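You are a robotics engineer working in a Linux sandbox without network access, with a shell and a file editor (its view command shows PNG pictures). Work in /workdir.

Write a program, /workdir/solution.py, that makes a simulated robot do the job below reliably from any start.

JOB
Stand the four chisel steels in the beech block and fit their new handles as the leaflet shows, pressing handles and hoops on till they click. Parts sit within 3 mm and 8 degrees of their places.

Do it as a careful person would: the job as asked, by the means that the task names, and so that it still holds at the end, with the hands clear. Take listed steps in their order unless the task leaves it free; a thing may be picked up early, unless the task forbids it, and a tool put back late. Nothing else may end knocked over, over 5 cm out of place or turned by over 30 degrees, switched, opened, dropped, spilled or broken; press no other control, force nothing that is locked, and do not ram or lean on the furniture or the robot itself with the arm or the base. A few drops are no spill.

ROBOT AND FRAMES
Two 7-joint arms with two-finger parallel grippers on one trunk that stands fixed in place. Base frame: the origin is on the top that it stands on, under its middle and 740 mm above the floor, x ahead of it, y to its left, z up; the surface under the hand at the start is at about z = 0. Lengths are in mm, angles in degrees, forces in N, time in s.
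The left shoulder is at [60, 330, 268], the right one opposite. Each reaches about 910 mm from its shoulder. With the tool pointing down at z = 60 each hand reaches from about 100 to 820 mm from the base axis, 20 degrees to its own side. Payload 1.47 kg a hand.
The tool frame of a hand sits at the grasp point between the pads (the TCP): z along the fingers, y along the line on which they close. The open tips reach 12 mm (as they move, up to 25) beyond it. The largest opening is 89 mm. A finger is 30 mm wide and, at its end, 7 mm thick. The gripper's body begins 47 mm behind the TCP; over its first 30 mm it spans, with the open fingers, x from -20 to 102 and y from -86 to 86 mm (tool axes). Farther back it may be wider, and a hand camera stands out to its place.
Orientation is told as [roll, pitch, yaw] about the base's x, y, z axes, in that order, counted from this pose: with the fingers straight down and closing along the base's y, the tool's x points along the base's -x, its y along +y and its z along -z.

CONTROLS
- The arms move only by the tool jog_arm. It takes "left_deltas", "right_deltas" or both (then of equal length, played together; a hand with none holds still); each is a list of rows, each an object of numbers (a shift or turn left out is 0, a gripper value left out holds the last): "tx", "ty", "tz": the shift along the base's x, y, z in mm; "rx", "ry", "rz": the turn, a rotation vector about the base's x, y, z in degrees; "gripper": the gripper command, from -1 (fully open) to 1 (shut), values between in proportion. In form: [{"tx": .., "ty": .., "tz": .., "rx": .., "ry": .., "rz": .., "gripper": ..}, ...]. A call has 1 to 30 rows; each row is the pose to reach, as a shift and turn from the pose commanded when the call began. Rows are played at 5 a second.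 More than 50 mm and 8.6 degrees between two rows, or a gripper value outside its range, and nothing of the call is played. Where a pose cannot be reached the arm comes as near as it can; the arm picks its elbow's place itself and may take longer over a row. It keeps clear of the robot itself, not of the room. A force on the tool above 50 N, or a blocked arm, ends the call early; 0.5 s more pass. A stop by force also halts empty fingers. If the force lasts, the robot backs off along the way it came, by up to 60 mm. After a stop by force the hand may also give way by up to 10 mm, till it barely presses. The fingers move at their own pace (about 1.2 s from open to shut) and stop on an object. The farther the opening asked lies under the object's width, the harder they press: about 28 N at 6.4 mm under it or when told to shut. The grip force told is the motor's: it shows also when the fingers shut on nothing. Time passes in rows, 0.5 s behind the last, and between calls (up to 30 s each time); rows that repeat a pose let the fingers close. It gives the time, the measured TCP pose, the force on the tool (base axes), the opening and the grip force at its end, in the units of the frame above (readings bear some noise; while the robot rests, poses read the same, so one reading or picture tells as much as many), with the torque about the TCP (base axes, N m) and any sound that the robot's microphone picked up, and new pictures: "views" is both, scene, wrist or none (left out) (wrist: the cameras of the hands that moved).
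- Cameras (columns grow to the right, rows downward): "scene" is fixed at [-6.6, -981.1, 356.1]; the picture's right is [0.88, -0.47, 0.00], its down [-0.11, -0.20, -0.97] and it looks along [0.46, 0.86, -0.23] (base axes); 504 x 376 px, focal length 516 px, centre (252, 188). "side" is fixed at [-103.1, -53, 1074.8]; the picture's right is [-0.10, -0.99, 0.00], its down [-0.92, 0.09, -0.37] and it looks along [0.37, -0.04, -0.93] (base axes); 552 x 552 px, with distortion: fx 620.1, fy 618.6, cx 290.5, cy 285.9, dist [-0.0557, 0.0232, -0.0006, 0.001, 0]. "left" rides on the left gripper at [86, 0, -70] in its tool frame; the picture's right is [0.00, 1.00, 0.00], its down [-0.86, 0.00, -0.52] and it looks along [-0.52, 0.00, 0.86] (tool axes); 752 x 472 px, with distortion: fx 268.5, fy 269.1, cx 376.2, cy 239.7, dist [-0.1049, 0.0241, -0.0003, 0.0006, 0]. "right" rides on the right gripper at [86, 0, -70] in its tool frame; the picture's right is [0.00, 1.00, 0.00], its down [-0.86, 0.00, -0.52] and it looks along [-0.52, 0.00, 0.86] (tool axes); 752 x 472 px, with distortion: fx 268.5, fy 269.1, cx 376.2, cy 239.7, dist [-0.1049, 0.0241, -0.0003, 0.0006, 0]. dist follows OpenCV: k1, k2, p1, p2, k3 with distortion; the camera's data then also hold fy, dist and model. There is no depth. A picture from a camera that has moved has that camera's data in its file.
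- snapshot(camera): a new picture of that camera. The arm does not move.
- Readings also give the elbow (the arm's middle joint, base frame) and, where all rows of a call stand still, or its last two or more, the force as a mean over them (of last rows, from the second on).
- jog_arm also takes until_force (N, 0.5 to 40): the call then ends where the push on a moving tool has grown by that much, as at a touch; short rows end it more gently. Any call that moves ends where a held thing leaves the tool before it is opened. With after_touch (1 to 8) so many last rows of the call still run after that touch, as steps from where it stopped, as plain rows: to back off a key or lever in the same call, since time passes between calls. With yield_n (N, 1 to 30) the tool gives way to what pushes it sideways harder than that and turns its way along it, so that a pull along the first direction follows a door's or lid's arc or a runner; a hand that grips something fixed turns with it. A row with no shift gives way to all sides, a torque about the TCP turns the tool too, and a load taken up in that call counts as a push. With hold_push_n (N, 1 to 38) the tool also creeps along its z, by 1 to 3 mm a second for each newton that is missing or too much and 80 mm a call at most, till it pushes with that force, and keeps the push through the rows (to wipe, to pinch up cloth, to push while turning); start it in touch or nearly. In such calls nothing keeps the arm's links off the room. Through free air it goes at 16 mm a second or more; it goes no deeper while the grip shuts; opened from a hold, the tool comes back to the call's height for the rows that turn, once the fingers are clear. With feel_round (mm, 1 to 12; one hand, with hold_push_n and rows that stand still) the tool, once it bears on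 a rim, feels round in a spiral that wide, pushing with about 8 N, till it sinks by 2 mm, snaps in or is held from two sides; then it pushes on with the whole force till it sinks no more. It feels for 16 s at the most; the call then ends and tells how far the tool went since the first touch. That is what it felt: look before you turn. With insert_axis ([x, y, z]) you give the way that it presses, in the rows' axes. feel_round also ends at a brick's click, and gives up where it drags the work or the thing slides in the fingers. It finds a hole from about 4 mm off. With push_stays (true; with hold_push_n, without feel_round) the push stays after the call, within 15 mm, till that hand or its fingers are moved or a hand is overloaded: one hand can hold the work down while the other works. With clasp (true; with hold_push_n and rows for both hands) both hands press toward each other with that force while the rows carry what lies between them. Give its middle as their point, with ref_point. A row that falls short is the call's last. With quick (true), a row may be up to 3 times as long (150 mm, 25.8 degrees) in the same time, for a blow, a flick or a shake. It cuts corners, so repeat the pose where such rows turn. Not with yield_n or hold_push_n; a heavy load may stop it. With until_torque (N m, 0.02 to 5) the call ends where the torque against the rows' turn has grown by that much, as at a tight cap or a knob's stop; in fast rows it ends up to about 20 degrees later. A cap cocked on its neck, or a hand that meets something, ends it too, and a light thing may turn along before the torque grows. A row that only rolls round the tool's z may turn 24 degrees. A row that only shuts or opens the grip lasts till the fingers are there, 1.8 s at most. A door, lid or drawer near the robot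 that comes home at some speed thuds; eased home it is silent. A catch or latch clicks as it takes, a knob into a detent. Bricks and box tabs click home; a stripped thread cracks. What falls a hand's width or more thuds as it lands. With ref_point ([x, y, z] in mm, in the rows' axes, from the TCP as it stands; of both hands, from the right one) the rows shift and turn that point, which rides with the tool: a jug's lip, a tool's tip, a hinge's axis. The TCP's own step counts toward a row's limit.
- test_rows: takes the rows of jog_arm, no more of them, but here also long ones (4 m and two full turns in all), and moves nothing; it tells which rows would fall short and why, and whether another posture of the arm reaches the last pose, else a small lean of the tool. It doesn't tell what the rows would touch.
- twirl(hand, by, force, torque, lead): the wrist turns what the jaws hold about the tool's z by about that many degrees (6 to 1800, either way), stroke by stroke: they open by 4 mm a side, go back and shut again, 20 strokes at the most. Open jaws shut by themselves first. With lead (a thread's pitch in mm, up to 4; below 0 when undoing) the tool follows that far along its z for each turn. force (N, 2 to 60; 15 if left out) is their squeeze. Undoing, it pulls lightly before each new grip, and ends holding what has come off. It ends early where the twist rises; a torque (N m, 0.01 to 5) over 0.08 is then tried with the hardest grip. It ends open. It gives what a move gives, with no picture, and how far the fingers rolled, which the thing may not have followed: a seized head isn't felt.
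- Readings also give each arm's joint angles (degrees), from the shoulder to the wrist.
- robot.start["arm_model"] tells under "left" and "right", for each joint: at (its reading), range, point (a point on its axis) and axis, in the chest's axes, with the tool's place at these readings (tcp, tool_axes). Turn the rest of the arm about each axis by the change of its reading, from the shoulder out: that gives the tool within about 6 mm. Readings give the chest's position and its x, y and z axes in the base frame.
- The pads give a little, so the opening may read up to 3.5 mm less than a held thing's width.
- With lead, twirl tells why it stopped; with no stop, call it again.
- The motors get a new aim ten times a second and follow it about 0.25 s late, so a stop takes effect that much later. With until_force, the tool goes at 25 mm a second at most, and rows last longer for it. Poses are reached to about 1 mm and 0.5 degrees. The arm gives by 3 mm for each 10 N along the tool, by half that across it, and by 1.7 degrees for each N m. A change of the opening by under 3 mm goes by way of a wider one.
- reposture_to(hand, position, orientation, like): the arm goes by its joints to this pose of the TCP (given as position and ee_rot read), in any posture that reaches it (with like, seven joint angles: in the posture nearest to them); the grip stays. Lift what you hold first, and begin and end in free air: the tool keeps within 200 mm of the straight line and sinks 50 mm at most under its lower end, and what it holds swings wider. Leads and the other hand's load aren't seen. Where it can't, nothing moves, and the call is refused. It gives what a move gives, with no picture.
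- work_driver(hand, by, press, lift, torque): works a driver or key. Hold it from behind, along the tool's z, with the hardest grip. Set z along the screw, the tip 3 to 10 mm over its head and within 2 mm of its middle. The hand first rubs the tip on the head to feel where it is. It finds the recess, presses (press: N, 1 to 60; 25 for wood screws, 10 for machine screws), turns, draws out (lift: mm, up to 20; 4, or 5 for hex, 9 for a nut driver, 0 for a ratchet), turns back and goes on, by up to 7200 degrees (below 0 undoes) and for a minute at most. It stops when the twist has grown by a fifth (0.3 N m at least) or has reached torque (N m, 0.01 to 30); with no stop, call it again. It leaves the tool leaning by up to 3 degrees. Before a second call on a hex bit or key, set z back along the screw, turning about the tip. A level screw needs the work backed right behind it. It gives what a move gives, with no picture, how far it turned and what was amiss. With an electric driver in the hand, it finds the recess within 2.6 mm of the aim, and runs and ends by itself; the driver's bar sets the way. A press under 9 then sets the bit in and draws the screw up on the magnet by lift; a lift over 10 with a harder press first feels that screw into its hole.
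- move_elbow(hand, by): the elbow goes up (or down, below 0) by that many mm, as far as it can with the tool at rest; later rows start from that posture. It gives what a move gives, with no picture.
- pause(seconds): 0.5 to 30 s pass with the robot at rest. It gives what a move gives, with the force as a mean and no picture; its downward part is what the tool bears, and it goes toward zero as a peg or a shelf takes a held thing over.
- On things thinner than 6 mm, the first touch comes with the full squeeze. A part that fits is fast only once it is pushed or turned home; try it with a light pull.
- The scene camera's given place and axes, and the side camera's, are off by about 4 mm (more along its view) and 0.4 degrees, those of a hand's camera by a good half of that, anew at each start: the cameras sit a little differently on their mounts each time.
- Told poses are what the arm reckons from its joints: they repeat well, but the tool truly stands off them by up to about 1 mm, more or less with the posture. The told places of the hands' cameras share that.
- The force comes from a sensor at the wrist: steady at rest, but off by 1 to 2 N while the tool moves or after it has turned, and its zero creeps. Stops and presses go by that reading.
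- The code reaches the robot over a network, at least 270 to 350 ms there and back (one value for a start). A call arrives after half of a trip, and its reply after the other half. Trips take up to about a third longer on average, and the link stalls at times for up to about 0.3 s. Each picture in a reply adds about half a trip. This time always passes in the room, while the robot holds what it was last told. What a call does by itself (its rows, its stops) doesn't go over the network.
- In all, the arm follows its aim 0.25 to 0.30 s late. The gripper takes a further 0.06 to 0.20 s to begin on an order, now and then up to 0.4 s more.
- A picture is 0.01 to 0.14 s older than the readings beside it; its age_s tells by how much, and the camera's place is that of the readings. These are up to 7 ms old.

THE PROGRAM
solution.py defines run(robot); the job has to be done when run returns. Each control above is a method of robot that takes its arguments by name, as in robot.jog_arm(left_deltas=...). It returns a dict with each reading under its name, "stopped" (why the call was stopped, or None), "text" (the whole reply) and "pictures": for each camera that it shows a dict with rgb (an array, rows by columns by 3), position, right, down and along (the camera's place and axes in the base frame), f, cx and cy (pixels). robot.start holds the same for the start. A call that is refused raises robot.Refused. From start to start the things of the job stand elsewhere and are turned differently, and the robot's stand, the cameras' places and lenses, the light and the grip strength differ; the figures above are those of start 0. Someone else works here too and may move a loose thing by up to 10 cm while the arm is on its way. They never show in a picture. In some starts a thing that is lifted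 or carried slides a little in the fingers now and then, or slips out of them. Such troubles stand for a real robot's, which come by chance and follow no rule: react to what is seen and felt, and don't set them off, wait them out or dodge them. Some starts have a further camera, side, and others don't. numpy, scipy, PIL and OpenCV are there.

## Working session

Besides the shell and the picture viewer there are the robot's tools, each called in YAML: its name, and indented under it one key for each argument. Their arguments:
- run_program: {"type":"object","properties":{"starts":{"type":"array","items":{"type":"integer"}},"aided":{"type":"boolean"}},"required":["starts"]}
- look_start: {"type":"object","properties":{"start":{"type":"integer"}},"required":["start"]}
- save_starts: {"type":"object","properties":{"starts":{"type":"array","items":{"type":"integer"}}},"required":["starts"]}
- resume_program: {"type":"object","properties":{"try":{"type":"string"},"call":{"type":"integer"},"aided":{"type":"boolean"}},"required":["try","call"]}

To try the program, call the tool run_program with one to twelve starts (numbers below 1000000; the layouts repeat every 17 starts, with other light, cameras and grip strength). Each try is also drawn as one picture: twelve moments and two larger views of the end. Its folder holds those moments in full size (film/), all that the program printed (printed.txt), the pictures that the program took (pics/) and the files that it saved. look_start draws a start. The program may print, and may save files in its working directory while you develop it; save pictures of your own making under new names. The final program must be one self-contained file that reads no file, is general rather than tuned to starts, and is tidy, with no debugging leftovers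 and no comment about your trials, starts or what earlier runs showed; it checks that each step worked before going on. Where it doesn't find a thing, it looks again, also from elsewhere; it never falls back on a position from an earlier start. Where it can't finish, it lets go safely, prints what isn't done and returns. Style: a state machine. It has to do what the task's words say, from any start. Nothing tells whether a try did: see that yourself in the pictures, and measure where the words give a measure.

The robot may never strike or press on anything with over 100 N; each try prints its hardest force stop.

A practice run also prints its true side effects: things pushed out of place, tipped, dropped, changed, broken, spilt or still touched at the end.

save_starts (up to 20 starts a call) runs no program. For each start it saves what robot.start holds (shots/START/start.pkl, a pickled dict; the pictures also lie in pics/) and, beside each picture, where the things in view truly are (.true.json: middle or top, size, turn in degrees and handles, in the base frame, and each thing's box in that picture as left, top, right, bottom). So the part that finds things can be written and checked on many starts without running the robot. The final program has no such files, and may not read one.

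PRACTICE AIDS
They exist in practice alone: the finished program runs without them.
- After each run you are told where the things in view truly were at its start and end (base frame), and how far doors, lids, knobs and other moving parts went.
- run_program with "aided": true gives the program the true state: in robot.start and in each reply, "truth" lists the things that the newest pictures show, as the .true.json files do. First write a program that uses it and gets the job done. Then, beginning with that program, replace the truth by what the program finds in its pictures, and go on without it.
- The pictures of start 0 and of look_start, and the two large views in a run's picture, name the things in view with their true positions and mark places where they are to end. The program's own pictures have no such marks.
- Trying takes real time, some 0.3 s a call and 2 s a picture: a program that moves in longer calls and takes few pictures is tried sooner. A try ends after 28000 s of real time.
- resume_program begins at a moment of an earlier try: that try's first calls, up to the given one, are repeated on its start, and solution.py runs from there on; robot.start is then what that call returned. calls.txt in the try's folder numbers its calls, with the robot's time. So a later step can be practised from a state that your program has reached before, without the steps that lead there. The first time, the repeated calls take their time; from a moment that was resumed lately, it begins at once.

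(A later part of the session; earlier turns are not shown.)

```bash
cd /workdir; cat src/h_plan.py
```

```text
# ---------------------------------------------------------------- planning

LOOKING_HEIGHT, EASY, AWKWARD = 178, 8, 22
TIP_CLEARANCE, FELT_CLEARANCE = 2.2, 0.7  # of the fingertips over the ground: as seen, and when they feel for it
SETTLING_TILT = 28  # a ring that is let go at this tilt settles flat
SPINS = np.arange(0, 360, 15)
CAMERA = np.array([[86.0, 0.0, -70.0]])

Move = collections.namedtuple("Move", "cost part arm pick grasp width opening goal fits")


def radius_by_height(points):
    """The outline that points sweep out round the z axis, as a function of height."""
    radii = np.zeros(1000)
    np.maximum.at(radii, np.round(points[:, 2]).astype(int) + 500, length(points[:, :2]))
    radii = np.maximum(radii, np.minimum(np.roll(radii, 1), np.roll(radii, -1)))
    return lambda heights: radii[np.round(heights).astype(int) + 500]


class Hold:
    """The ways to hold a part by one stretch of it: tool poses in its frame, before any roll about its axis."""

    def __init__(self, kind, low, high, width, is_round):
        self.width, self.is_round = width, is_round
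        self.rolls = SPINS if is_round else (-8, 0, 8, 172, 180, 188)
        half, tip, step = (high - low) / 2, fingertip(width), 2.5 if kind is HANDLE else 1.25
        tilt, aside, depth = grid(SPINS, spaced(-12 - half, 12 + half, 2 * step), spaced(-half, half + 14, step)).T
        tools = shift(z=low + half) @ turn(y=tilt) @ POINTING_DOWN @ shift(aside, 0, depth - tip)
        x, _, z = np.moveaxis(placed(inverse(tools), spaced(low, high, 1)[:, None] * UP), -1, 0)
        inside = np.minimum(15 - np.abs(x), np.minimum(tip - z, z - tip + 36))
        borne = np.clip(inside / 4 + 0.5, 0, 1).mean(1) * 2 * half
        face = grid(spaced(-17, 17, 4), [width / 2], spaced(tip - 66, tip + 2, 4))

        def clear_of(points, slack):
            outline, faces = radius_by_height(points), (placed(some, face) for some in np.array_split(tools, 24))
            return np.concatenate([(length(some[..., :2]) + slack > outline(some[..., 2])).all(1) for some in faces])

        keep = (borne > (4.5 if kind.is_ring else 7)) & clear_of(kind.points, 0.7)
        below = [other.points + (other.seat - kind.seat) * UP for other in build(3) if other.seat < kind.seat]
        self.tools, self.tilt = tools[keep], tilt[keep]
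        self.suits_seat = clear_of(np.vstack(below + [0 * UP]), 0)[keep]
        self.cost = (2 * min(2 * half, 20) / borne[keep].clip(0, 20) - 2
                     + 0.1 * (8 - inside[keep].clip(0, 8).mean(1)) + (aside[keep] / 40) ** 2)
        self.is_end_on = length(placed(self.tools, CAMERA)[:, 0, :2]) < 30  # then the camera doesn't see its foot
        self.lever = abs(low + half - 0.45 * kind.height)
        self.corners = grid((-15, 15), (-width / 2 - 8, width / 2 + 8), [tip])


@functools.cache
def holds_of(kind):
    return [Hold(kind, *stretch) for stretch in kind.holds]


def tilt_cost(tools):
    """What it costs to hold the tool off the vertical, and to close it along a slope."""
    tilt, slope = 180 - lean(tools), np.degrees(np.arcsin(np.abs(tools[..., 2, 1]).clip(0, 1)))
    return np.where((tilt < 68) & (slope < 22), (tilt / 45) ** 4 + tilt / 25 + (slope / 12) ** 2, np.inf)


def crowding(tools, width, opening, others, everything, clearance=TIP_CLEARANCE):
    """0 where the hand has room to spare round a part, more where it is tight, infinite where it would touch."""
    pads, knuckles, body = hand_points(round(opening))
    pads = np.vstack([pads, hand_points(round(width))[0][::2]])
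    cost = np.zeros(len(tools))
    for points, relief, margin, above, wish in ((pads, others, 2, clearance, 6), (body, everything, 8, 7, 16),
                                                (knuckles, others, 6, 5, 12)):
        free = np.isfinite(cost)
        points = placed(tools[free], points)
        tight = relief.overlap(points, wish) > 0
        cost[free] += np.where(relief.overlap(points, margin) < -above, tight, np.inf)
    return cost


def reach_cost(arm, tools, relief):
    """The strain of holding the tool at some poses and a hand's width over them."""
    joints, strain = arm.postures(np.concatenate([tools, raised(tools, 80)]))
    strain[relief.overlap(arm.link_points(joints), 12) > -9] = np.inf
    return strain.reshape(2, -1).max(0) + arm.reluctance(tools)


def clear_above(tools, relief, floor=0):
    """Tool poses, raised as far as it takes to keep the open hand well over the relief and over a height."""
    points = placed(tools, np.vstack([points[::3] for points in hand_points(89)]))
    rise = np.maximum(relief.overlap(points, 20) + 20, floor - points[..., 2].min(-1))
    return raised(tools, np.maximum(rise, 0))


class Planner:
    """Chooses viewpoints, grasps and places to set things down.

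    in_hand: the move that is under way, when only another goal is looked for.
    """

    def __init__(self, bench, arms, in_hand=None):
        self.bench, self.arms, self.in_hand = bench, arms, in_hand

    def nearest_arm(self, point):
        return min(self.arms, key=lambda arm: length(point - arm.shoulder))

    def viewpoint(self, points, arm, earlier, face=None):
        """A tool pose from which the arm's camera shows some points well, and from another side than before.

        It is well over the bench, unless it is for a close look at a face that looks some way.
        """
        relief, middle, is_close = self.bench.hazards(), points.mean(0), face is not None
        yaw, pitch, aside = grid(SPINS[::2], (-25, -12, 0, 12, 25), (-50, 0, 40)).T
        tools = shift(*middle) @ turn(z=yaw) @ turn(y=pitch) @ POINTING_DOWN @ shift(-aside, 0, 60 * is_close - 100)
        tools = clear_above(tools, relief, LOOKING_HEIGHT * (not is_close))
        eyes = placed(tools, CAMERA)
        around = self.bench.relief([part for part in self.bench.parts if length(part.points - middle).min() < 12])
        shown = ~around.hides(points[::len(points) // 30 + 1], eyes)
        x, _, z = (placed(inverse(tools), middle[None]) - CAMERA)[:, 0].T
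        distances = length(eyes[:, 0] - middle)
        sights = (eyes[:, 0] - middle) / distances[:, None]
        slant = sights @ face - 0.72 if is_close else sights[:, 2] - 0.85
        cost = (6 * (1 - shown.mean(1)) + distances / (20 if is_close else 60) + (slant / 0.13) ** 2
                + ((np.degrees(np.arctan2(-x, z)) - 28) / 25) ** 2
                + reach_cost(arm, tools, relief) + self.spin_cost(arm, tools, arm.tool[None]))
        for view in earlier:
            likeness = sights @ (view.eye - middle) / length(view.eye - middle)
            cost += (3 if is_close else 12) * np.maximum(0, likeness - 0.7)
        if not np.isfinite(cost.min()):
            raise Setback("no viewpoint is within reach")
        return tools[cost.argmin()]

    def across_row(self, size, height, favourite):
        """An arm, and a tool pose over a slot with the fingers on either side of the row."""
        tools, relief = self.bench.slot(size, height) @ turn(z=(90, -90)) @ POINTING_DOWN, self.bench.relief()
        costs = np.array([reach_cost(arm, tools, relief) + self.spin_cost(arm, tools, arm.tool[None])
                          + (arm is not favourite) for arm in self.arms])
        arm, spin = np.unravel_index(costs.argmin(), costs.shape)
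        return self.arms[arm], tools[spin]

    @staticmethod
    def spin_cost(arm, tools, before):
        return np.abs(arm.polar(tools)[:, 5] - arm.polar(before)[:, 5]) / 400

    def picks(self, part, attitude, fitting):
        """Grasps with room where a part is, that suit the attitude in which it is to be let go.

        Gives rows of (cost, tool pose, grasp, width, opening, how far the part has to fall in the end).
        """
        under = [other for other in self.bench.parts if other.fitted and length((other.middle - part.middle)[:2]) < 12]
        others = self.bench.relief([part] + under)
        kind, everything, rows = part.kind, Relief(part.points, others), []
        foot, clearance = placed(attitude, kind.points)[:, 2].min(), FELT_CLEARANCE if kind.is_steel else TIP_CLEARANCE
        for hold in holds_of(kind):
            fall = np.maximum(0, foot + TIP_CLEARANCE + 0.1 - placed(attitude @ hold.tools, hold.corners)[..., 2].min(1))
            fall *= not fitting
            base = hold.cost + fall / 4 + tilt_cost(attitude @ hold.tools) + hold.lever * lean(part.pose) / 5000
            base += fitting * (2.5 * (not hold.is_round) + 9 * hold.is_end_on)
            base[(fall > 13) | ~hold.suits_seat & bool(fitting or under)] = np.inf
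            usable = np.flatnonzero(np.isfinite(base))
            for roll, spare in itertools.product(hold.rolls, (16, 9)):
                rolled = turn(z=roll) @ hold.tools[usable]
                tools = part.pose @ rolled
                cost = base[usable] + tilt_cost(tools) + (spare < 10) * 1.2
                cost += kind.is_steel * abs(np.sin(np.radians(roll)))
                cost[others.overlap(placed(tools, hold.corners), 0) > -clearance] = np.inf
                for tilt in np.unique(hold.tilt[usable][np.isfinite(cost)]):
                    group = np.flatnonzero(np.isfinite(cost) & (hold.tilt[usable] == tilt))
                    group = group[np.argsort(cost[group])]
                    group = np.r_[group[:3], group[3::len(group) // 14 + 1]]
                    total = cost[group] + crowding(tools[group], hold.width, hold.width + spare, others, everything,
                                                   clearance)
                    best = group[total.argmin()]
                    grasp = rolled[best] if kind.is_steel else hold.tools[usable[best]]
                    rows.append((total.min(), tools[best], grasp, hold.width, hold.width + spare, fall[usable[best]]))
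        return sorted((row for row in rows if np.isfinite(row[0])), key=lambda row: row[0])

    def ways_to_hold(self, part, attitude, fitting, favourite):
        """Rows of (cost, arm, a row of picks), the best first; of a part in the hand, only the way it is held."""
        if self.in_hand:
            _, _, arm, pick, grasp, width, opening, _, _ = self.in_hand
            lowest = placed(attitude @ grasp, hand_points(round(width))[0])[:, 2].min()
            fall = max(0, placed(attitude, part.kind.points)[:, 2].min() + TIP_CLEARANCE + 0.1 - lowest) * (not fitting)
            cost = tilt_cost(attitude @ grasp) + fall / 4
            return [(cost, arm, (cost, pick, grasp, width, opening, fall))] * bool(cost < np.inf and fall < 13)
        picks, relief = self.picks(part, attitude, fitting), self.bench.relief([part])
        costs, tools = (np.array([row[item] for row in picks]) for item in (0, 1))
        ways = [(cost, arm, row) for arm in self.arms if picks
                for cost, row in zip(costs + reach_cost(arm, tools, relief) + (arm is not favourite)
                                     + self.spin_cost(arm, tools, arm.tool[None]), picks) if np.isfinite(cost)]
        return sorted(ways, key=lambda way: way[0])

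    def best_move(self, part, goals, goal_costs, favourite, stack=None):
        """The best way to bring a part to one of some goal poses that lean alike, or None.

        stack: the parts that it is fitted onto; None where it is only set down.
        """
        if not np.isfinite(goal_costs).any():
            return None
        fits = stack is not None
        others, beside = self.bench.relief([part]), self.bench.relief([part] + (stack or []))
        ways = self.ways_to_hold(part, goals[0], fits, favourite)
        standing = placed(goals[::len(SPINS)], part.kind.points).reshape(-1, 3)
        everything, best = Relief(standing, others) if lean(goals[0]) < 8 else others, None
        for cost, arm, (_, pick, grasp, width, opening, fall) in ways[:120]:
            if best and cost + goal_costs.min() > best.cost - 0.4:
                break
            tools = raised(goals, fall) @ grasp
            total = goal_costs + crowding(tools, width, opening, beside, everything)
            free = np.argsort(total)[:min(48, np.isfinite(total).sum())]
            if len(free):
                total = (cost + total[free] + reach_cost(arm, tools[free], others)
                         + self.spin_cost(arm, tools[free], pick[None]))
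                if total.min() < (best.cost if best else np.inf):
                    best = Move(total.min(), part, arm, pick, grasp, width, opening, goals[free[total.argmin()]], fits)
        return best

    def fitting(self, part, size, arm):
        """The best way to fit a part to a chisel."""
        goals = self.bench.seat(size) @ turn(z=(0, 180) if part.kind.is_steel else SPINS)
        return self.best_move(part, goals, np.zeros(len(goals)), arm, self.bench.stacks[size])

    def free_spots(self, part, relief, shunned):
        """Level places on the board with room round them and away from some points, and what they cost."""
        spots = placed(self.bench.board, grid(np.arange(-95, 156, 10), np.arange(-360, 361, 10), [BOARD_TOP]))
        near, tall = relief.room(spots, BOARD_TOP + 1), relief.room(spots, 40)
        costs = (np.maximum(0, 50 - near) / 10 + np.maximum(0, 100 - tall) / 40 + length(spots - part.middle) / 400
                 + 3 * (length(spots - part.middle) < 50))
        usable, chosen = (near > 28) & (length(spots[:, None] - shunned) > 150).all(1), []
        for index in np.argsort(costs):
            if usable[index] and len(chosen) < 14 and (length(spots[chosen] - spots[index]) > 40).all():
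                chosen.append(index)
        return spots[chosen], costs[chosen]

    def parking(self, part, attitude, arm, shunned=np.zeros((0, 3))):
        """The best way to set a part down on a free spot; laid down, it must leave room for a slanting grasp."""
        relief, kind = self.bench.relief([part]), part.kind
        spots, costs = self.free_spots(part, relief, shunned)
        if not len(spots):
            return None
        attitude = attitude @ shift(z=-kind.height / 2)
        attitude = raised(attitude, -placed(attitude, kind.points)[:, 2].min())
        goals = (shift(*spots.T)[:, None] @ turn(z=SPINS) @ attitude).reshape(-1, 4, 4)
        points, costs = placed(goals, kind.points[::23]), np.repeat(costs, len(SPINS))
        costs[(relief.overlap(points, 12) > 1) | (self.bench.floor(points) == 0).any(1)] = np.inf
        if lean(attitude) > 45:
            low, high, width, _ = kind.holds[0]
            tools = (shift(*placed(goals, (low + high) / 2 * UP[None])[:, 0, :2].T, BOARD_TOP + 34)
                     @ turn(z=heading(goals[:, :3, 2])) @ turn(y=45) @ POINTING_DOWN)
            costs += crowding(tools, width, width + 16, relief, relief)
            costs += np.min([reach_cost(each, tools, relief) for each in self.arms], axis=0)
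        return self.best_move(part, goals, costs, arm)

    def direct(self, part, size, arm):
        """The best way to fit a part, or to set it down so that it can be fitted; its cost includes what follows."""
        kind, options = part.kind, []
        if part.upright or not kind.is_ring:
            options.append((self.fitting(part, size, arm), 0))
        if not (options and options[0][0] and options[0][0].cost < EASY):
            lying = turn(y=kind.lying)
            if kind.is_steel:
                options += [(self.parking(part, lying @ turn(z=face), arm), 9) for face in (0, 180)]
            else:
                options.append((self.parking(part, np.eye(4), arm), 4))
                if lean(part.pose) > 60:
                    options += [(self.parking(part, side, arm), 9 + 9 * kind.is_ring) for side in (lying, inverse(lying))]
                if kind.is_ring and not part.upright:
                    options += [(self.parking(part, turn(y=tilt), arm), 10) for tilt in (-SETTLING_TILT, SETTLING_TILT)]
        return cheapest(move._replace(cost=move.cost + later + 5 * part.parkings * (not move.fits))
                        for move, later in options if move)

    def next_move(self, part, size, arm):
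        """The best next move toward fitting a part; that may be to put a neighbour out of the way."""
        options = [self.direct(part, size, arm)]
        if not options[0] or options[0].cost > AWKWARD:
            gaps = {other: length(part.points[::5] - other.middle).min() for other in self.bench.loose()
                    if other is not part and not other.kind.is_steel}
            for other in sorted((other for other in gaps if gaps[other] < 120), key=gaps.get)[:3]:
                self.bench.parts.remove(other)
                freed = self.direct(part, size, arm)
                self.bench.parts.append(other)
                attitude = turn(y=other.kind.lying * (lean(other.pose) > 60))
                aside = (freed or not options[0]) and self.parking(other, attitude, arm, part.middle[None])
                if aside:
                    options.append(aside._replace(cost=aside.cost + 5 + (freed.cost if freed else 99 + gaps[other])))
        return cheapest(options)

    def another_goal(self, size, may_fit):
        """The move under way with its goal chosen anew: its seat, a free spot, or else where the part came from.

        A steel that has swung is laid down as it was taken, since it swings back then.
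        """
        part, kind, arm = self.in_hand.part, self.in_hand.part.kind, self.in_hand.arm
        fitting, lying = may_fit and self.fitting(part, size, arm), turn(y=kind.lying)
        attitudes = [np.eye(4), lying, inverse(lying)]
        if kind.is_steel:
            attitudes = [lying, lying @ turn(z=180)]
            self.in_hand = self.in_hand._replace(grasp=inverse(part.pose) @ self.in_hand.pick)
        return (fitting or cheapest(self.parking(part, attitude, arm) for attitude in attitudes)
                or self.in_hand._replace(goal=part.pose, fits=False))


def cheapest(moves):
    return min(filter(None, moves), key=lambda move: move.cost, default=None)
```

```bash
cd /workdir; cat src/f_bench.py
```

```text
# ---------------------------------------------------------------- the bench

class Relief:
    """Height map of what stands on the bench."""

    CELL, CORNER, SIZE = 2.0, np.array([-200.0, -900.0]), (500, 900)

    def __init__(self, points, ground=None):
        self.heights = np.zeros(self.SIZE, np.float32) if ground is None else ground.heights.copy()
        np.maximum.at(self.heights, self.cells(points), points[:, 2].astype(np.float32))
        self._widened = {0: self.heights}

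    def cells(self, points):
        index = np.round((points[..., :2] - self.CORNER) / self.CELL).astype(int)
        return np.clip(index[..., 0], 0, self.SIZE[0] - 1), np.clip(index[..., 1], 0, self.SIZE[1] - 1)

    def height(self, points, margin=0):
        """The greatest height within a margin round each point."""
        if margin not in self._widened:
            size = 2 * round(margin / self.CELL) + 1
            disc = cv2.getStructuringElement(cv2.MORPH_ELLIPSE, (size, size))
            self._widened[margin] = cv2.dilate(self.heights, disc if size > 3 else None)
        return self._widened[margin][self.cells(points)]

    def overlap(self, points, margin):
        """How far each set of points reaches below the tops of things within a margin; below 0 when clear."""
        return (self.height(points, margin) - points[..., 2]).max(-1, initial=-np.inf)

    def room(self, points, height):
        """How far each point is from anything that stands taller than a height."""
        open_ground = (self.heights <= height).astype(np.uint8)
        return self.CELL * cv2.distanceTransform(open_ground, cv2.DIST_L2, 5)[self.cells(points)]

    def bears(self, part):
        """Whether a part would stay as it is: sunk into nothing, with its middle over what it touches."""
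        points = part.points[::3]
        touching = points[points[:, 2] < self.height(points, 4) + 2] - part.middle
        return (np.mean(points[:, 2] < self.height(points) - 2) < 0.06
                and (touching @ circle(1, 0).T).max(0, initial=-np.inf).min() > -3)

    def hides(self, points, eye):
        sight = eye - points
        sight /= length(sight)[..., None]
        probes = points[..., None, :] + np.geomspace(4, 200, 26)[:, None] * sight[..., None, :]
        return ((self.height(probes) > probes[..., 2] + 3) & (probes[..., 2] < eye[..., None, 2])).any(-1)


def slab(xs, ys, height):
    points = np.stack(np.meshgrid(spaced(*xs, 1.4), spaced(*ys, 1.4), [height]), -1)
    return points.reshape(-1, 3)


def post(x, y, radius, height):
    points = slab((-radius, radius), (-radius, radius), height)
    return points[length(points[:, :2]) <= radius + 0.1] + (x, y, 0)


def robot_and_room():
    """The mast, the arms' feet and the back wall."""
    return np.vstack([post(0, 0, 52, 60), slab((-100, 80), (-31, 31), 110), slab((-100, 20), (-20, 20), 300),
                      slab((-150, -10), (-40, 40), 700), slab((725, 800), (-900, 900), 700)]
                     + [post(60, y, *size) for y in (330, -330) for size in ((67, 14), (50, 200))])


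def leaflet(ys):
    """The leaning leaflet, from the middle of the block."""
    points = slab((205, 400), ys, 0.0)
    points[:, 2] = np.minimum(8 + 1.65 * (points[:, 0] - 205), 265)
    return points


def board_fittings():
    """The board with its racks and pegs."""
    return np.vstack([slab((-120, 180), (-390, 390), BOARD_TOP),
                      slab((41, 69), (205, 345), RACK_TOP), slab((121, 149), (205, 345), RACK_TOP)]
                     + [post(x, y, 3, 22) for x, y in grid((-80, -18), (230, 300))]
                     + [post(x, y, 9.5, 18) for x, y in grid((-80, -18), (-230, -300))]
                     + [post(x, y, 3, 48) for x, y in grid((52, 132), (-240, -320))])


def block_top():
    return np.vstack([slab((-48, 48), (-158, 158), 18), slab((-32, 32), (-148, 148), BLOCK_TOP)])


def unknown_bench():
    """What may stand anywhere on the bench before it has been seen."""
    return np.vstack([slab((100, 725), (-620, 620), 170), leaflet((-420, 420)) + (270, 0, 0),
                      slab((600, 725), (-420, 420), 265)])


LIKELY, SURE, SHANK_ALLOWANCE = 0.38, 0.52, 0.05

# Brightness, red over green and green over blue of ash, boxwood, stained wood and walnut,
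# which the leaflet puts on the steels from the narrowest to the broadest.
TINT = np.array([[1 / 6, 1, 0], [1 / 6, -1, 1], [1 / 6, 0, -1]])
WOODS = np.array([[2.36, 0.13, 0.26], [2.19, 0.37, 0.46], [2.08, 0.58, 0.07], [2.03, 0.19, 0.12]])

TILE = 48


def tile_offsets(step):
    return grid(*[np.arange(0, TILE, step) - (TILE - step) / 2] * 2)


class Bench:
    """What is known of the block, the board, the loose parts and the chisels so far."""

    def __init__(self):
        self.room = Relief(robot_and_room())
        self.fixed = Relief(unknown_bench(), self.room)
        self.block = self.board = None
        self.parts, self.stacks = [], [[] for _ in SLOT_Y]

    def relief(self, without=(), extra=()):
        points = [part.points for part in self.parts + list(extra) if part not in without]
        return Relief(np.vstack(points + [np.zeros((0, 3))]), self.fixed)

    def hazards(self):
        """The relief, with the missing parts wherever they could stand tall."""
        return self.relief(extra=self.homes())

    def loose(self):
        return [part for part in self.parts if not part.fitted]

    def missing(self):
        """How many parts of each kind have not been found."""
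        wanted = collections.Counter({HANDLE: 4, FERRULE: 4, **dict.fromkeys(STEELS[::-1], 1), HOOP: 4})
        return wanted - collections.Counter(part.kind for part in self.parts)

    def floor(self, points):
        local = placed(inverse(self.board), points)
        return BOARD_TOP * (np.abs(local[..., :2] - (30, 0)) < (150, 390)).all(-1)

    def slot(self, size, height=BLOCK_TOP):
        return self.block @ shift(0, SLOT_Y[size], height)

    def wanted(self, size):
        """The kind of part that a chisel needs next; None when it is whole."""
        return (build(size) + [None])[len(self.stacks[size])]

    def seat(self, size):
        """Where a chisel's next part belongs, from what has last been seen of its slot or its steel."""
        stack = self.stacks[size]
        return (stack[0].pose if stack else self.slot(size, SLOT_FOOT)) @ shift(z=self.wanted(size).seat)

    def occupant(self, size):
        """A loose part that rests on a chisel or over its slot, if there is one."""
        for part in self.loose():
            points = placed(inverse(self.slot(size)), part.points[::5])
            if ((length(points[:, :2]) < 18) & (points[:, 2] > 0)).any():
                return part
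        return None

    def fasten(self, part, size):
        """Count a part as the next one of a chisel."""
        part.pose = aligned(part.pose, self.seat(size)) if self.stacks[size] else part.pose
        part.fitted, part.size = True, size
        self.stacks[size].append(part)

    def homes(self):
        """The missing parts as they would stand in the racks or on their seats."""
        if self.block is None:
            return []
        parts = [Part(kind, self.board @ shift(x, y, RACK_FOOT)) for kind, (x, y) in zip(STEELS, RACK_SLOTS)]
        parts += [Part(self.wanted(size), raised(self.seat(size), rise))
                  for rise in (0, 10) for size in range(4) if self.wanted(size)]
        return [part for part in parts if part.kind in self.missing()]

    def settle(self, block, board):
        """Note where the block and the board are; the chisels go with the block."""
        for part in itertools.chain(*self.stacks):
            part.pose = block @ inverse(self.block) @ part.pose
        self.block, self.board = block, board
        self.fixed = Relief(np.vstack([placed(board, board_fittings()), placed(block, block_top())]), self.room)

    def find_block(self, views):
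        """Find the block and the board, and calibrate the cameras on them; gives whether that worked."""
        offsets, best, block = tile_offsets(4), -1, None
        fields = {view: view.edge_field(3) for view in views}
        for x, y in grid(np.arange(200, 450, TILE), np.arange(-288, 289, TILE)):
            poses = shift(x, y) @ turn(z=spaced(-20, 20, 2.5))
            seeing = sorted(views, key=lambda view: -view.sees(placed(shift(x, y), grid([0], SLOT_Y, [70]))).sum())
            scores = sum(match(view, fields[view], BLOCK, poses, offsets) for view in seeing[:3])
            if scores.max() > best:
                best, (index, offset) = scores.max(), np.unravel_index(scores.argmax(), scores.shape)
                block = shift(*offsets[offset]) @ poses[index]
        hidden = Relief(placed(block, block_top())).hides
        spread = [5, 5, 0.01, 0.001, 0.001, 2]
        block, score = refine(BLOCK, block, views, block, spread, hidden, 9)
        if score > LIKELY - 0.1:
            starts = [block] + [self.board] * (self.board is not None)
            self.settle(block, best_fit(BOARD, starts, views, block, spread, hidden, 9)[0])
            self.calibrate(views, [], 9)
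            self.find_leaflet(fields)
        return score > LIKELY - 0.1

    def find_leaflet(self, fields):
        """Find where along the board's far edge the leaflet leans, given the pictures' edge fields."""
        places, offsets = self.board @ shift(0, np.arange(-240, 241, 24)), grid(range(-9, 10, 3), range(-12, 12, 3))
        poses = places @ shift(208, 0, 3) @ turn(y=30)
        scores = sum(match(view, field, LEAFLET, poses, offsets) for view, field in fields.items())
        index, offset = np.unravel_index(scores.argmax(), scores.shape)
        place = shift(*offsets[offset]) @ places[index]
        self.room = Relief(np.vstack([robot_and_room(), placed(place, leaflet((-220, 220)))]))
        self.settle(self.block, self.board)

    def calibrate(self, views, parts, reach):
        """Fit the cameras' seats together with the block, the board and some parts that stand level."""
        block, board, *poses = calibrate(views, [BLOCK, BOARD] + [part.kind.shape for part in parts],
                                         [self.block, self.board] + [part.pose for part in parts],
                                         self.fixed.hides, reach)
        self.settle(block, board)
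        for part, pose in zip(parts, poses):
            part.pose = pose

    def is_in_place(self, views):
        """False where the block or the board should show in the pictures and doesn't."""
        hidden = self.relief().hides
        for shape, pose in ((BLOCK, self.block), (BOARD, self.board)):
            shown = sum(view.measure(shape, pose, 2, hidden)[-1].sum() for view in views)
            if shown > 400 and refine(shape, pose, views, pose, [1, 1, 0.3, 0.03, 0.03, 0.2], hidden, 3)[1] < LIKELY:
                return False
        return True

    def sight_slot(self, view, size):
        """Correct the block's pose from a close picture of a slot; gives whether it shows."""
        block, score = refine(BLOCK, self.block, [view], self.slot(size), [2, 2, 0.1, 0.02, 0.02, 0.7],
                              self.relief().hides, 5)
        if score > LIKELY:
            self.settle(block, self.board)
        return score > LIKELY

    def sight_chisel(self, view, size):
        """See which way a chisel leans in its slot; gives whether it shows."""
        stack, pivot = self.stacks[size], self.slot(size)
        shape = Shape(*[(piece, lift + part.kind.seat) for part in stack[2:] or stack
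                        for piece, lift in part.kind.shape.pieces])
        starts = pivot @ turn(y=np.arange(-2, 3)) @ shift(z=SLOT_FOOT - BLOCK_TOP)
        foot, score = best_fit(shape, starts, [view], pivot, [1.2, 1.2, 0.3, 1, 1, 2], self.relief(stack).hides, 5)
        if score > LIKELY - 0.05:
            for part in stack:
                part.pose = foot @ shift(z=part.kind.seat)
        return score > LIKELY - 0.05

    def tipping(self, size):
        """How far a chisel's top part stands off its slot's axis, across the row."""
        return placed(inverse(self.slot(size)), self.stacks[size][-1].middle[None])[0, 0]

    def best_views(self, part, views, relief, count=4):
        points = part.points[::29]
        shown = np.array([np.mean(view.sees(points) & ~relief.hides(points, view.eye)) for view in views])
        worth = shown * (shown > 0.3) * np.array([view.scale(part.middle) for view in views]) ** 2
        return [views[index] for index in np.argsort(worth)[::-1][:count] if worth[index] > 0]

    def level_rest(self, kind, pose):
        """The level pose that a part is near, and axes and spreads for its errors there; None if it is far from level."""
        middle, tilt = Part(kind, pose).middle, lean(pose)
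        along, floor = turn(z=heading(pose[:3, 2])) @ turn(y=tilt), self.fixed.height(middle)
        if kind.is_steel:
            foot = self.board[2, 3] + (RACK_FOOT if pose[2, 3] < (RACK_FOOT + SLOT_FOOT) / 2 else SLOT_FOOT)
            if tilt < 8 and abs(pose[2, 3] - foot) < 6:
                return shift(*middle[:2], foot) @ turn(z=heading(pose[:3, 0])), np.eye(4), [3, 3, 0.1, 1, 1, 3]
            if tilt > 45 and abs(pose[2, 1]) < 0.3:
                return shift(*origin(pose)) @ along, along, [3, 3, 3, 3, 3, 0.5]
        elif min(tilt, 180 - tilt) < (45 if kind.is_ring else 12) and abs(middle[2] - kind.height / 2 - floor) < 5:
            pose = shift(*middle[:2], floor + kind.height / 2) @ turn(y=180 * (tilt > 90)) @ shift(z=-kind.height / 2)
            return pose, np.eye(4), [3, 3, 0.1, 0.01, 0.01, 0.01]
        elif abs(tilt - kind.lying) < 12:
            pose = shift(*middle) @ along @ turn(y=kind.lying - tilt) @ shift(z=-kind.height / 2)
            sunk = floor - placed(pose, kind.points)[:, 2].min()
            if abs(sunk) < 5:
                return raised(pose, sunk), along, [0.5, 3, 3, 5, 0.5, 0.01]
        return None

    def fit(self, part, views, relief, rivals=()):
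        """Correct a loose part's pose from pictures, beginning with it and with any rival poses; gives its score."""
        kind, frame, fits = part.kind, shift(*part.middle), []
        for start in (part.pose, *rivals):
            spread = [4, 4, 4] + [12 if kind.is_ring else 8] * 3
            pose, score = refine(kind.shape, start, views, frame, spread, relief.hides)
            fits.append((score - (0.05 if relief.bears(Part(kind, pose)) else 0.12), score, pose))
            if len(fits) == 1 and score < LIKELY - 0.15:
                break
            for pose, axes, spread in filter(None, (self.level_rest(kind, start), self.level_rest(kind, pose))):
                pose, score = refine(kind.shape, pose, views, frame @ axes, spread, relief.hides, 3)
                fits.append((score + 0.02, score + 0.02, pose))
        _, part.score, part.pose = max(fits, key=lambda fit: fit[0])
        if kind.is_steel:
            shank = refine(Shape(SHANK), part.pose, views, part.pose, [0.2] * 6, relief.hides, 1)[1]
            part.score = min(part.score, shank + SHANK_ALLOWANCE)
        elif 1 < lean(part.pose) < 179:
            part.pose = shift(*origin(part.pose)) @ turn(z=heading(part.pose[:3, 2])) @ turn(y=lean(part.pose))
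        return part.score

    def confirm(self, part, views):
        """Whether the pictures show a part about where it was; if so, its pose is brought up to date."""
        relief, seen = self.relief([part]), Part(part.kind, part.pose)
        views = self.best_views(part, views, relief)
        if views and self.fit(seen, views, relief) > LIKELY - 0.15 and length(seen.middle - part.middle) > 3:
            self.fit(seen, views, relief)
        if seen.score > LIKELY:
            part.pose, part.score = seen.pose, seen.score
        return seen.score > LIKELY

    def orient(self, part, views):
        """Add what close pictures tell of which way round a part is to what is known of that."""
        relief, rival = self.relief([part]), Part(part.kind, part.turned_over())
        self.fit(rival, views, relief)
        part.conviction = part.conviction / 2 + part.merit(views, relief.hides) - rival.merit(views, relief.hides)
        if part.conviction < 0:
            part.pose = rival.pose if rival.score > LIKELY else part.turned_over()
            part.conviction *= -1

    def shows(self, part, views):
        """False where a part should show in the pictures and doesn't."""
        relief = self.relief([part])
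        views = self.best_views(part, views, relief)
        spread = [1.5, 1.5, 1.5, 2, 2, 2]
        return not views or refine(part.kind.shape, part.pose, views, shift(*part.middle), spread,
                                   relief.hides, 3)[1] > LIKELY - 0.08

    def review(self, views, area, aloft):
        """Forget the loose parts of an area that are gone, and look there for all that are missing."""
        for part in self.loose():
            inside = ((area[:, 0] < part.middle[:2]) & (part.middle[:2] < area[:, 1])).all()
            doubtful = part.failures and part.score < SURE
            if inside and (doubtful or not self.shows(part, views) and not self.confirm(part, views)):
                self.parts.remove(part)
        if self.missing():
            Search(self, views, area).run(aloft)
        self.sort_handles()

    def sort_handles(self):
        """Tell by their colours which chisel each loose handle belongs on."""
        handles = [part for part in self.parts if part.kind is HANDLE]

        def misfit(sizes):
            errors = np.array([part.colour for part in handles]) @ TINT - WOODS[list(sizes)]
            against = sum(100 * (part.fitted and part.size != size) + 0.07 * part.refusals[size]
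                          for part, size in zip(handles, sizes))
            return np.square(errors - errors.sum(0) / (len(handles) + 2)).sum() + against

        if handles:
            for part, size in zip(handles, min(itertools.permutations(range(4), len(handles)), key=misfit)):
                part.size = size


def distinct(parts, distance, angle=180):
    """The parts by falling score, without those that lie near a better one and lean like it."""
    parts = sorted(parts, key=lambda part: -part.score)
    middles, leans = np.array([part.middle for part in parts]), np.array([lean(part.pose) for part in parts])
    kept = []
    for index, middle in enumerate(middles):
        if ((length(middles[kept] - middle) > distance) | (np.abs(leans[kept] - leans[index]) > angle)).all():
            kept.append(index)
    return [parts[index] for index in kept]


class Search:
    """A search for the missing parts through some pictures of an area, tile by tile."""

    def __init__(self, bench, views, area):
        self.bench, self.views = bench, views
        self.axes = [np.arange(low, high + TILE, TILE) for low, high in area]
        self.tiles = grid(*self.axes)
        self.relief, self.fields = bench.relief(), {}

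    def run(self, aloft):
        """Look in the racks and on the seats, then on the ground, and with aloft also on and against other things."""
        bench = self.bench
        for shape, pose in [(BLOCK, bench.block), (BOARD, bench.board)]:
            self.explain(shape, pose)
        for part in bench.parts:
            self.explain(part.kind.shape, part.pose)
        for part in bench.homes():
            home = part.middle
            if self.is_there(part, 1) and length(part.middle - home) < 9:
                self.add(part)
        self.read_edges()
        glances = [self.glance(tile, 8) for tile in self.tiles]
        edges, warmth = (self.smoothed([glance[item] for glance in glances], size) for item, size in ((2, 13), (3, 5)))
        for kind, count in bench.missing().items():
            self.read_edges()
            cells = grid(range(16), range(16)).sum(1) % (1 if kind.is_ring else 2) == 0
            promising = cells & (edges > (0.11 if kind.is_steel else 0.2)) & kind.has_warmth(warmth)
            found = self.best_of([hit for tile, glance, spots in zip(self.tiles, glances, promising) if spots.any()
                                  for hit in self.scan(kind, self.rests(tile, kind.level, 0, BOARD_TOP), glance, spots)],
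                                 count, [])
            if aloft and sum(part.score > SURE for part in found) < count:
                found = self.best_of([hit for tile in self.tiles for hit in self.scan_aloft(kind, tile, cells)],
                                     count, found)
            for part in distinct(found, 9):
                self.add(part)
        for view in self.views:
            view.unexplained[:] = 1

    def explain(self, shape, pose):
        for view in self.views:
            view.explain(shape, pose, self.bench.fixed.hides)

    def read_edges(self):
        self.relief = self.bench.relief()
        for view in self.views:
            self.fields[view] = view.edge_field(1.5)

    def add(self, part):
        if part.kind in self.bench.missing() and not any(part.meets(other) for other in self.bench.loose()):
            self.bench.parts.append(part)
            self.explain(part.kind.shape, part.pose)

    def glance(self, tile, height):
        """The views that show a tile best at some height, their weights, and the edges and warmth they show there."""
        fixed = self.bench.fixed
        spots = np.c_[tile + tile_offsets(3), np.zeros(256)]
        spots[:, 2] = np.maximum(self.bench.floor(spots) + height, fixed.height(spots) + 8)
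        weights = np.array([view.sees(spots) * (300 / length(spots - view.eye)) ** 4 for view in self.views])
        order = np.argsort(-weights.mean(1))[:6]
        weights = np.array([weights[index] * ~fixed.hides(spots, self.views[index].eye) for index in order])
        best = np.argsort(-weights.mean(1))[:4]
        views, weights = [self.views[index] for index in order[best]], weights[best]
        weights *= (spots[:, 2] < height + 45) / (weights.sum(0) + 0.1)
        edges, warmth = 0, 0
        for view, weight in zip(views, weights):
            pixels = view.project(spots)
            levels = LOG_LEVELS[sample(view.rgb, pixels)]
            edges += weight * length(sample(self.fields[view], pixels))
            warmth += weight * (levels[:, 0] - levels[:, 2])
        return views, weights, edges, warmth

    def smoothed(self, values, size):
        """Values of the cells of all tiles, each averaged with its neighbours."""
        rows, columns = map(len, self.axes)
        image = np.reshape(values, (rows, columns, 16, 16)).swapaxes(1, 2).reshape(16 * rows, 16 * columns)
        return cv2.blur(image, (size, size)).reshape(rows, 16, columns, 16).swapaxes(1, 2).reshape(-1, 256)

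    def rests(self, tile, attitudes, *floors):
        """Those attitudes, set on some floors, in which a part would be borne at two places somewhere on a tile."""
        lifts = shift(*tile, floors)[:, None]
        poses, undersides = (lifts @ attitudes[0]).reshape(-1, 4, 4), placed(lifts, attitudes[1])
        points = undersides.reshape(len(poses), 1, -1, 3) + np.c_[tile_offsets(12), np.zeros(16)][:, None]
        touch = points[..., 2] < self.relief.height(points, 6) + 5
        buried = (points[..., 2] < self.relief.height(points) - 8).sum(-1) > 2
        span = np.where(touch.any(-1), 11 - touch.argmax(-1) - touch[..., ::-1].argmax(-1), 0)
        return poses[((span > 3) & ~buried).any(1)]

    def scan(self, kind, poses, glance, cells):
        """The best matches of a kind, at some poses, in some cells of a tile."""
        offsets = tile_offsets(3)[cells]
        scores = np.zeros((len(poses), len(offsets)))
        for view, weight in zip(glance[0], glance[1][:, cells]):
            if weight.max() > 0.12 and len(poses):
                scores += weight * match(view, self.fields[view], kind.shape, poses, offsets)
        hits = []
        for group in (lean(poses) < 1, lean(poses) > 1):
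            if group.any():
                alike = scores * group[:, None]
                hits += [Part(kind, shift(*offsets[cell]) @ poses[alike[:, cell].argmax()], alike[:, cell].max())
                         for cell in np.argsort(-alike.max(0))[:24]]
        return distinct(hits, 9, 30)

    def scan_aloft(self, kind, tile, cells):
        """The best matches of a kind on top of the block or a rack, or leaning on anything, in a tile."""
        poses = np.concatenate([self.rests(tile, kind.level, RACK_TOP, BLOCK_TOP),
                                self.rests(tile, kind.leaning, self.bench.floor(np.r_[tile, 0][None])[0])])
        return self.scan(kind, poses, self.glance(tile, 35), cells) if len(poses) else []

    def could_rest(self, part, slack):
        """Whether a part lies on something, neither in the air nor deep in the bench's fittings."""
        points, fixed = part.points[::5], self.bench.fixed
        buried = np.mean(points[:, 2] < fixed.height(points) - slack) > 0.15
        return self.relief.overlap(points, 0) > -slack and not buried and part.middle[2] > fixed.height(part.middle) - slack

    def is_there(self, part, least_views):
        """Fit a part closely, and tell whether its outline and its colour are right."""
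        seeing = self.bench.best_views(part, self.views, self.relief)
        rolls = [45, -45] * (not part.upright)
        rivals = [part.pose @ turn(z=roll) for roll in rolls] if part.kind.is_steel else [part.turned_over()]
        sunk = (self.bench.floor(part.points) - part.points[:, 2]).max()
        rivals += [raised(part.pose, min(sunk, 6))] * bool(sunk > 2)
        if len(seeing) < least_views or self.bench.fit(part, seeing, self.relief, rivals) < LIKELY:
            return False
        part.read_colour(seeing, self.relief.hides)
        return part.kind.has_warmth(part.colour[0] - part.colour[2]) or part.kind.is_steel and part.upright

    def best_of(self, hits, count, found):
        """The parts found so far and those among the likeliest hits, until there are enough sure ones."""
        tries = 0
        for part in distinct(hits, 9, 30):
            sure = [other for other in found if other.score > SURE]
            if tries == 44 or len(sure) >= count:
                break
            if self.could_rest(part, 8) and not any(part.meets(other) for other in self.bench.parts + sure):
                tries += 1
                if self.is_there(part, 2) and self.could_rest(part, 5):
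                    found = distinct(found + [part], 9)
        return found
```

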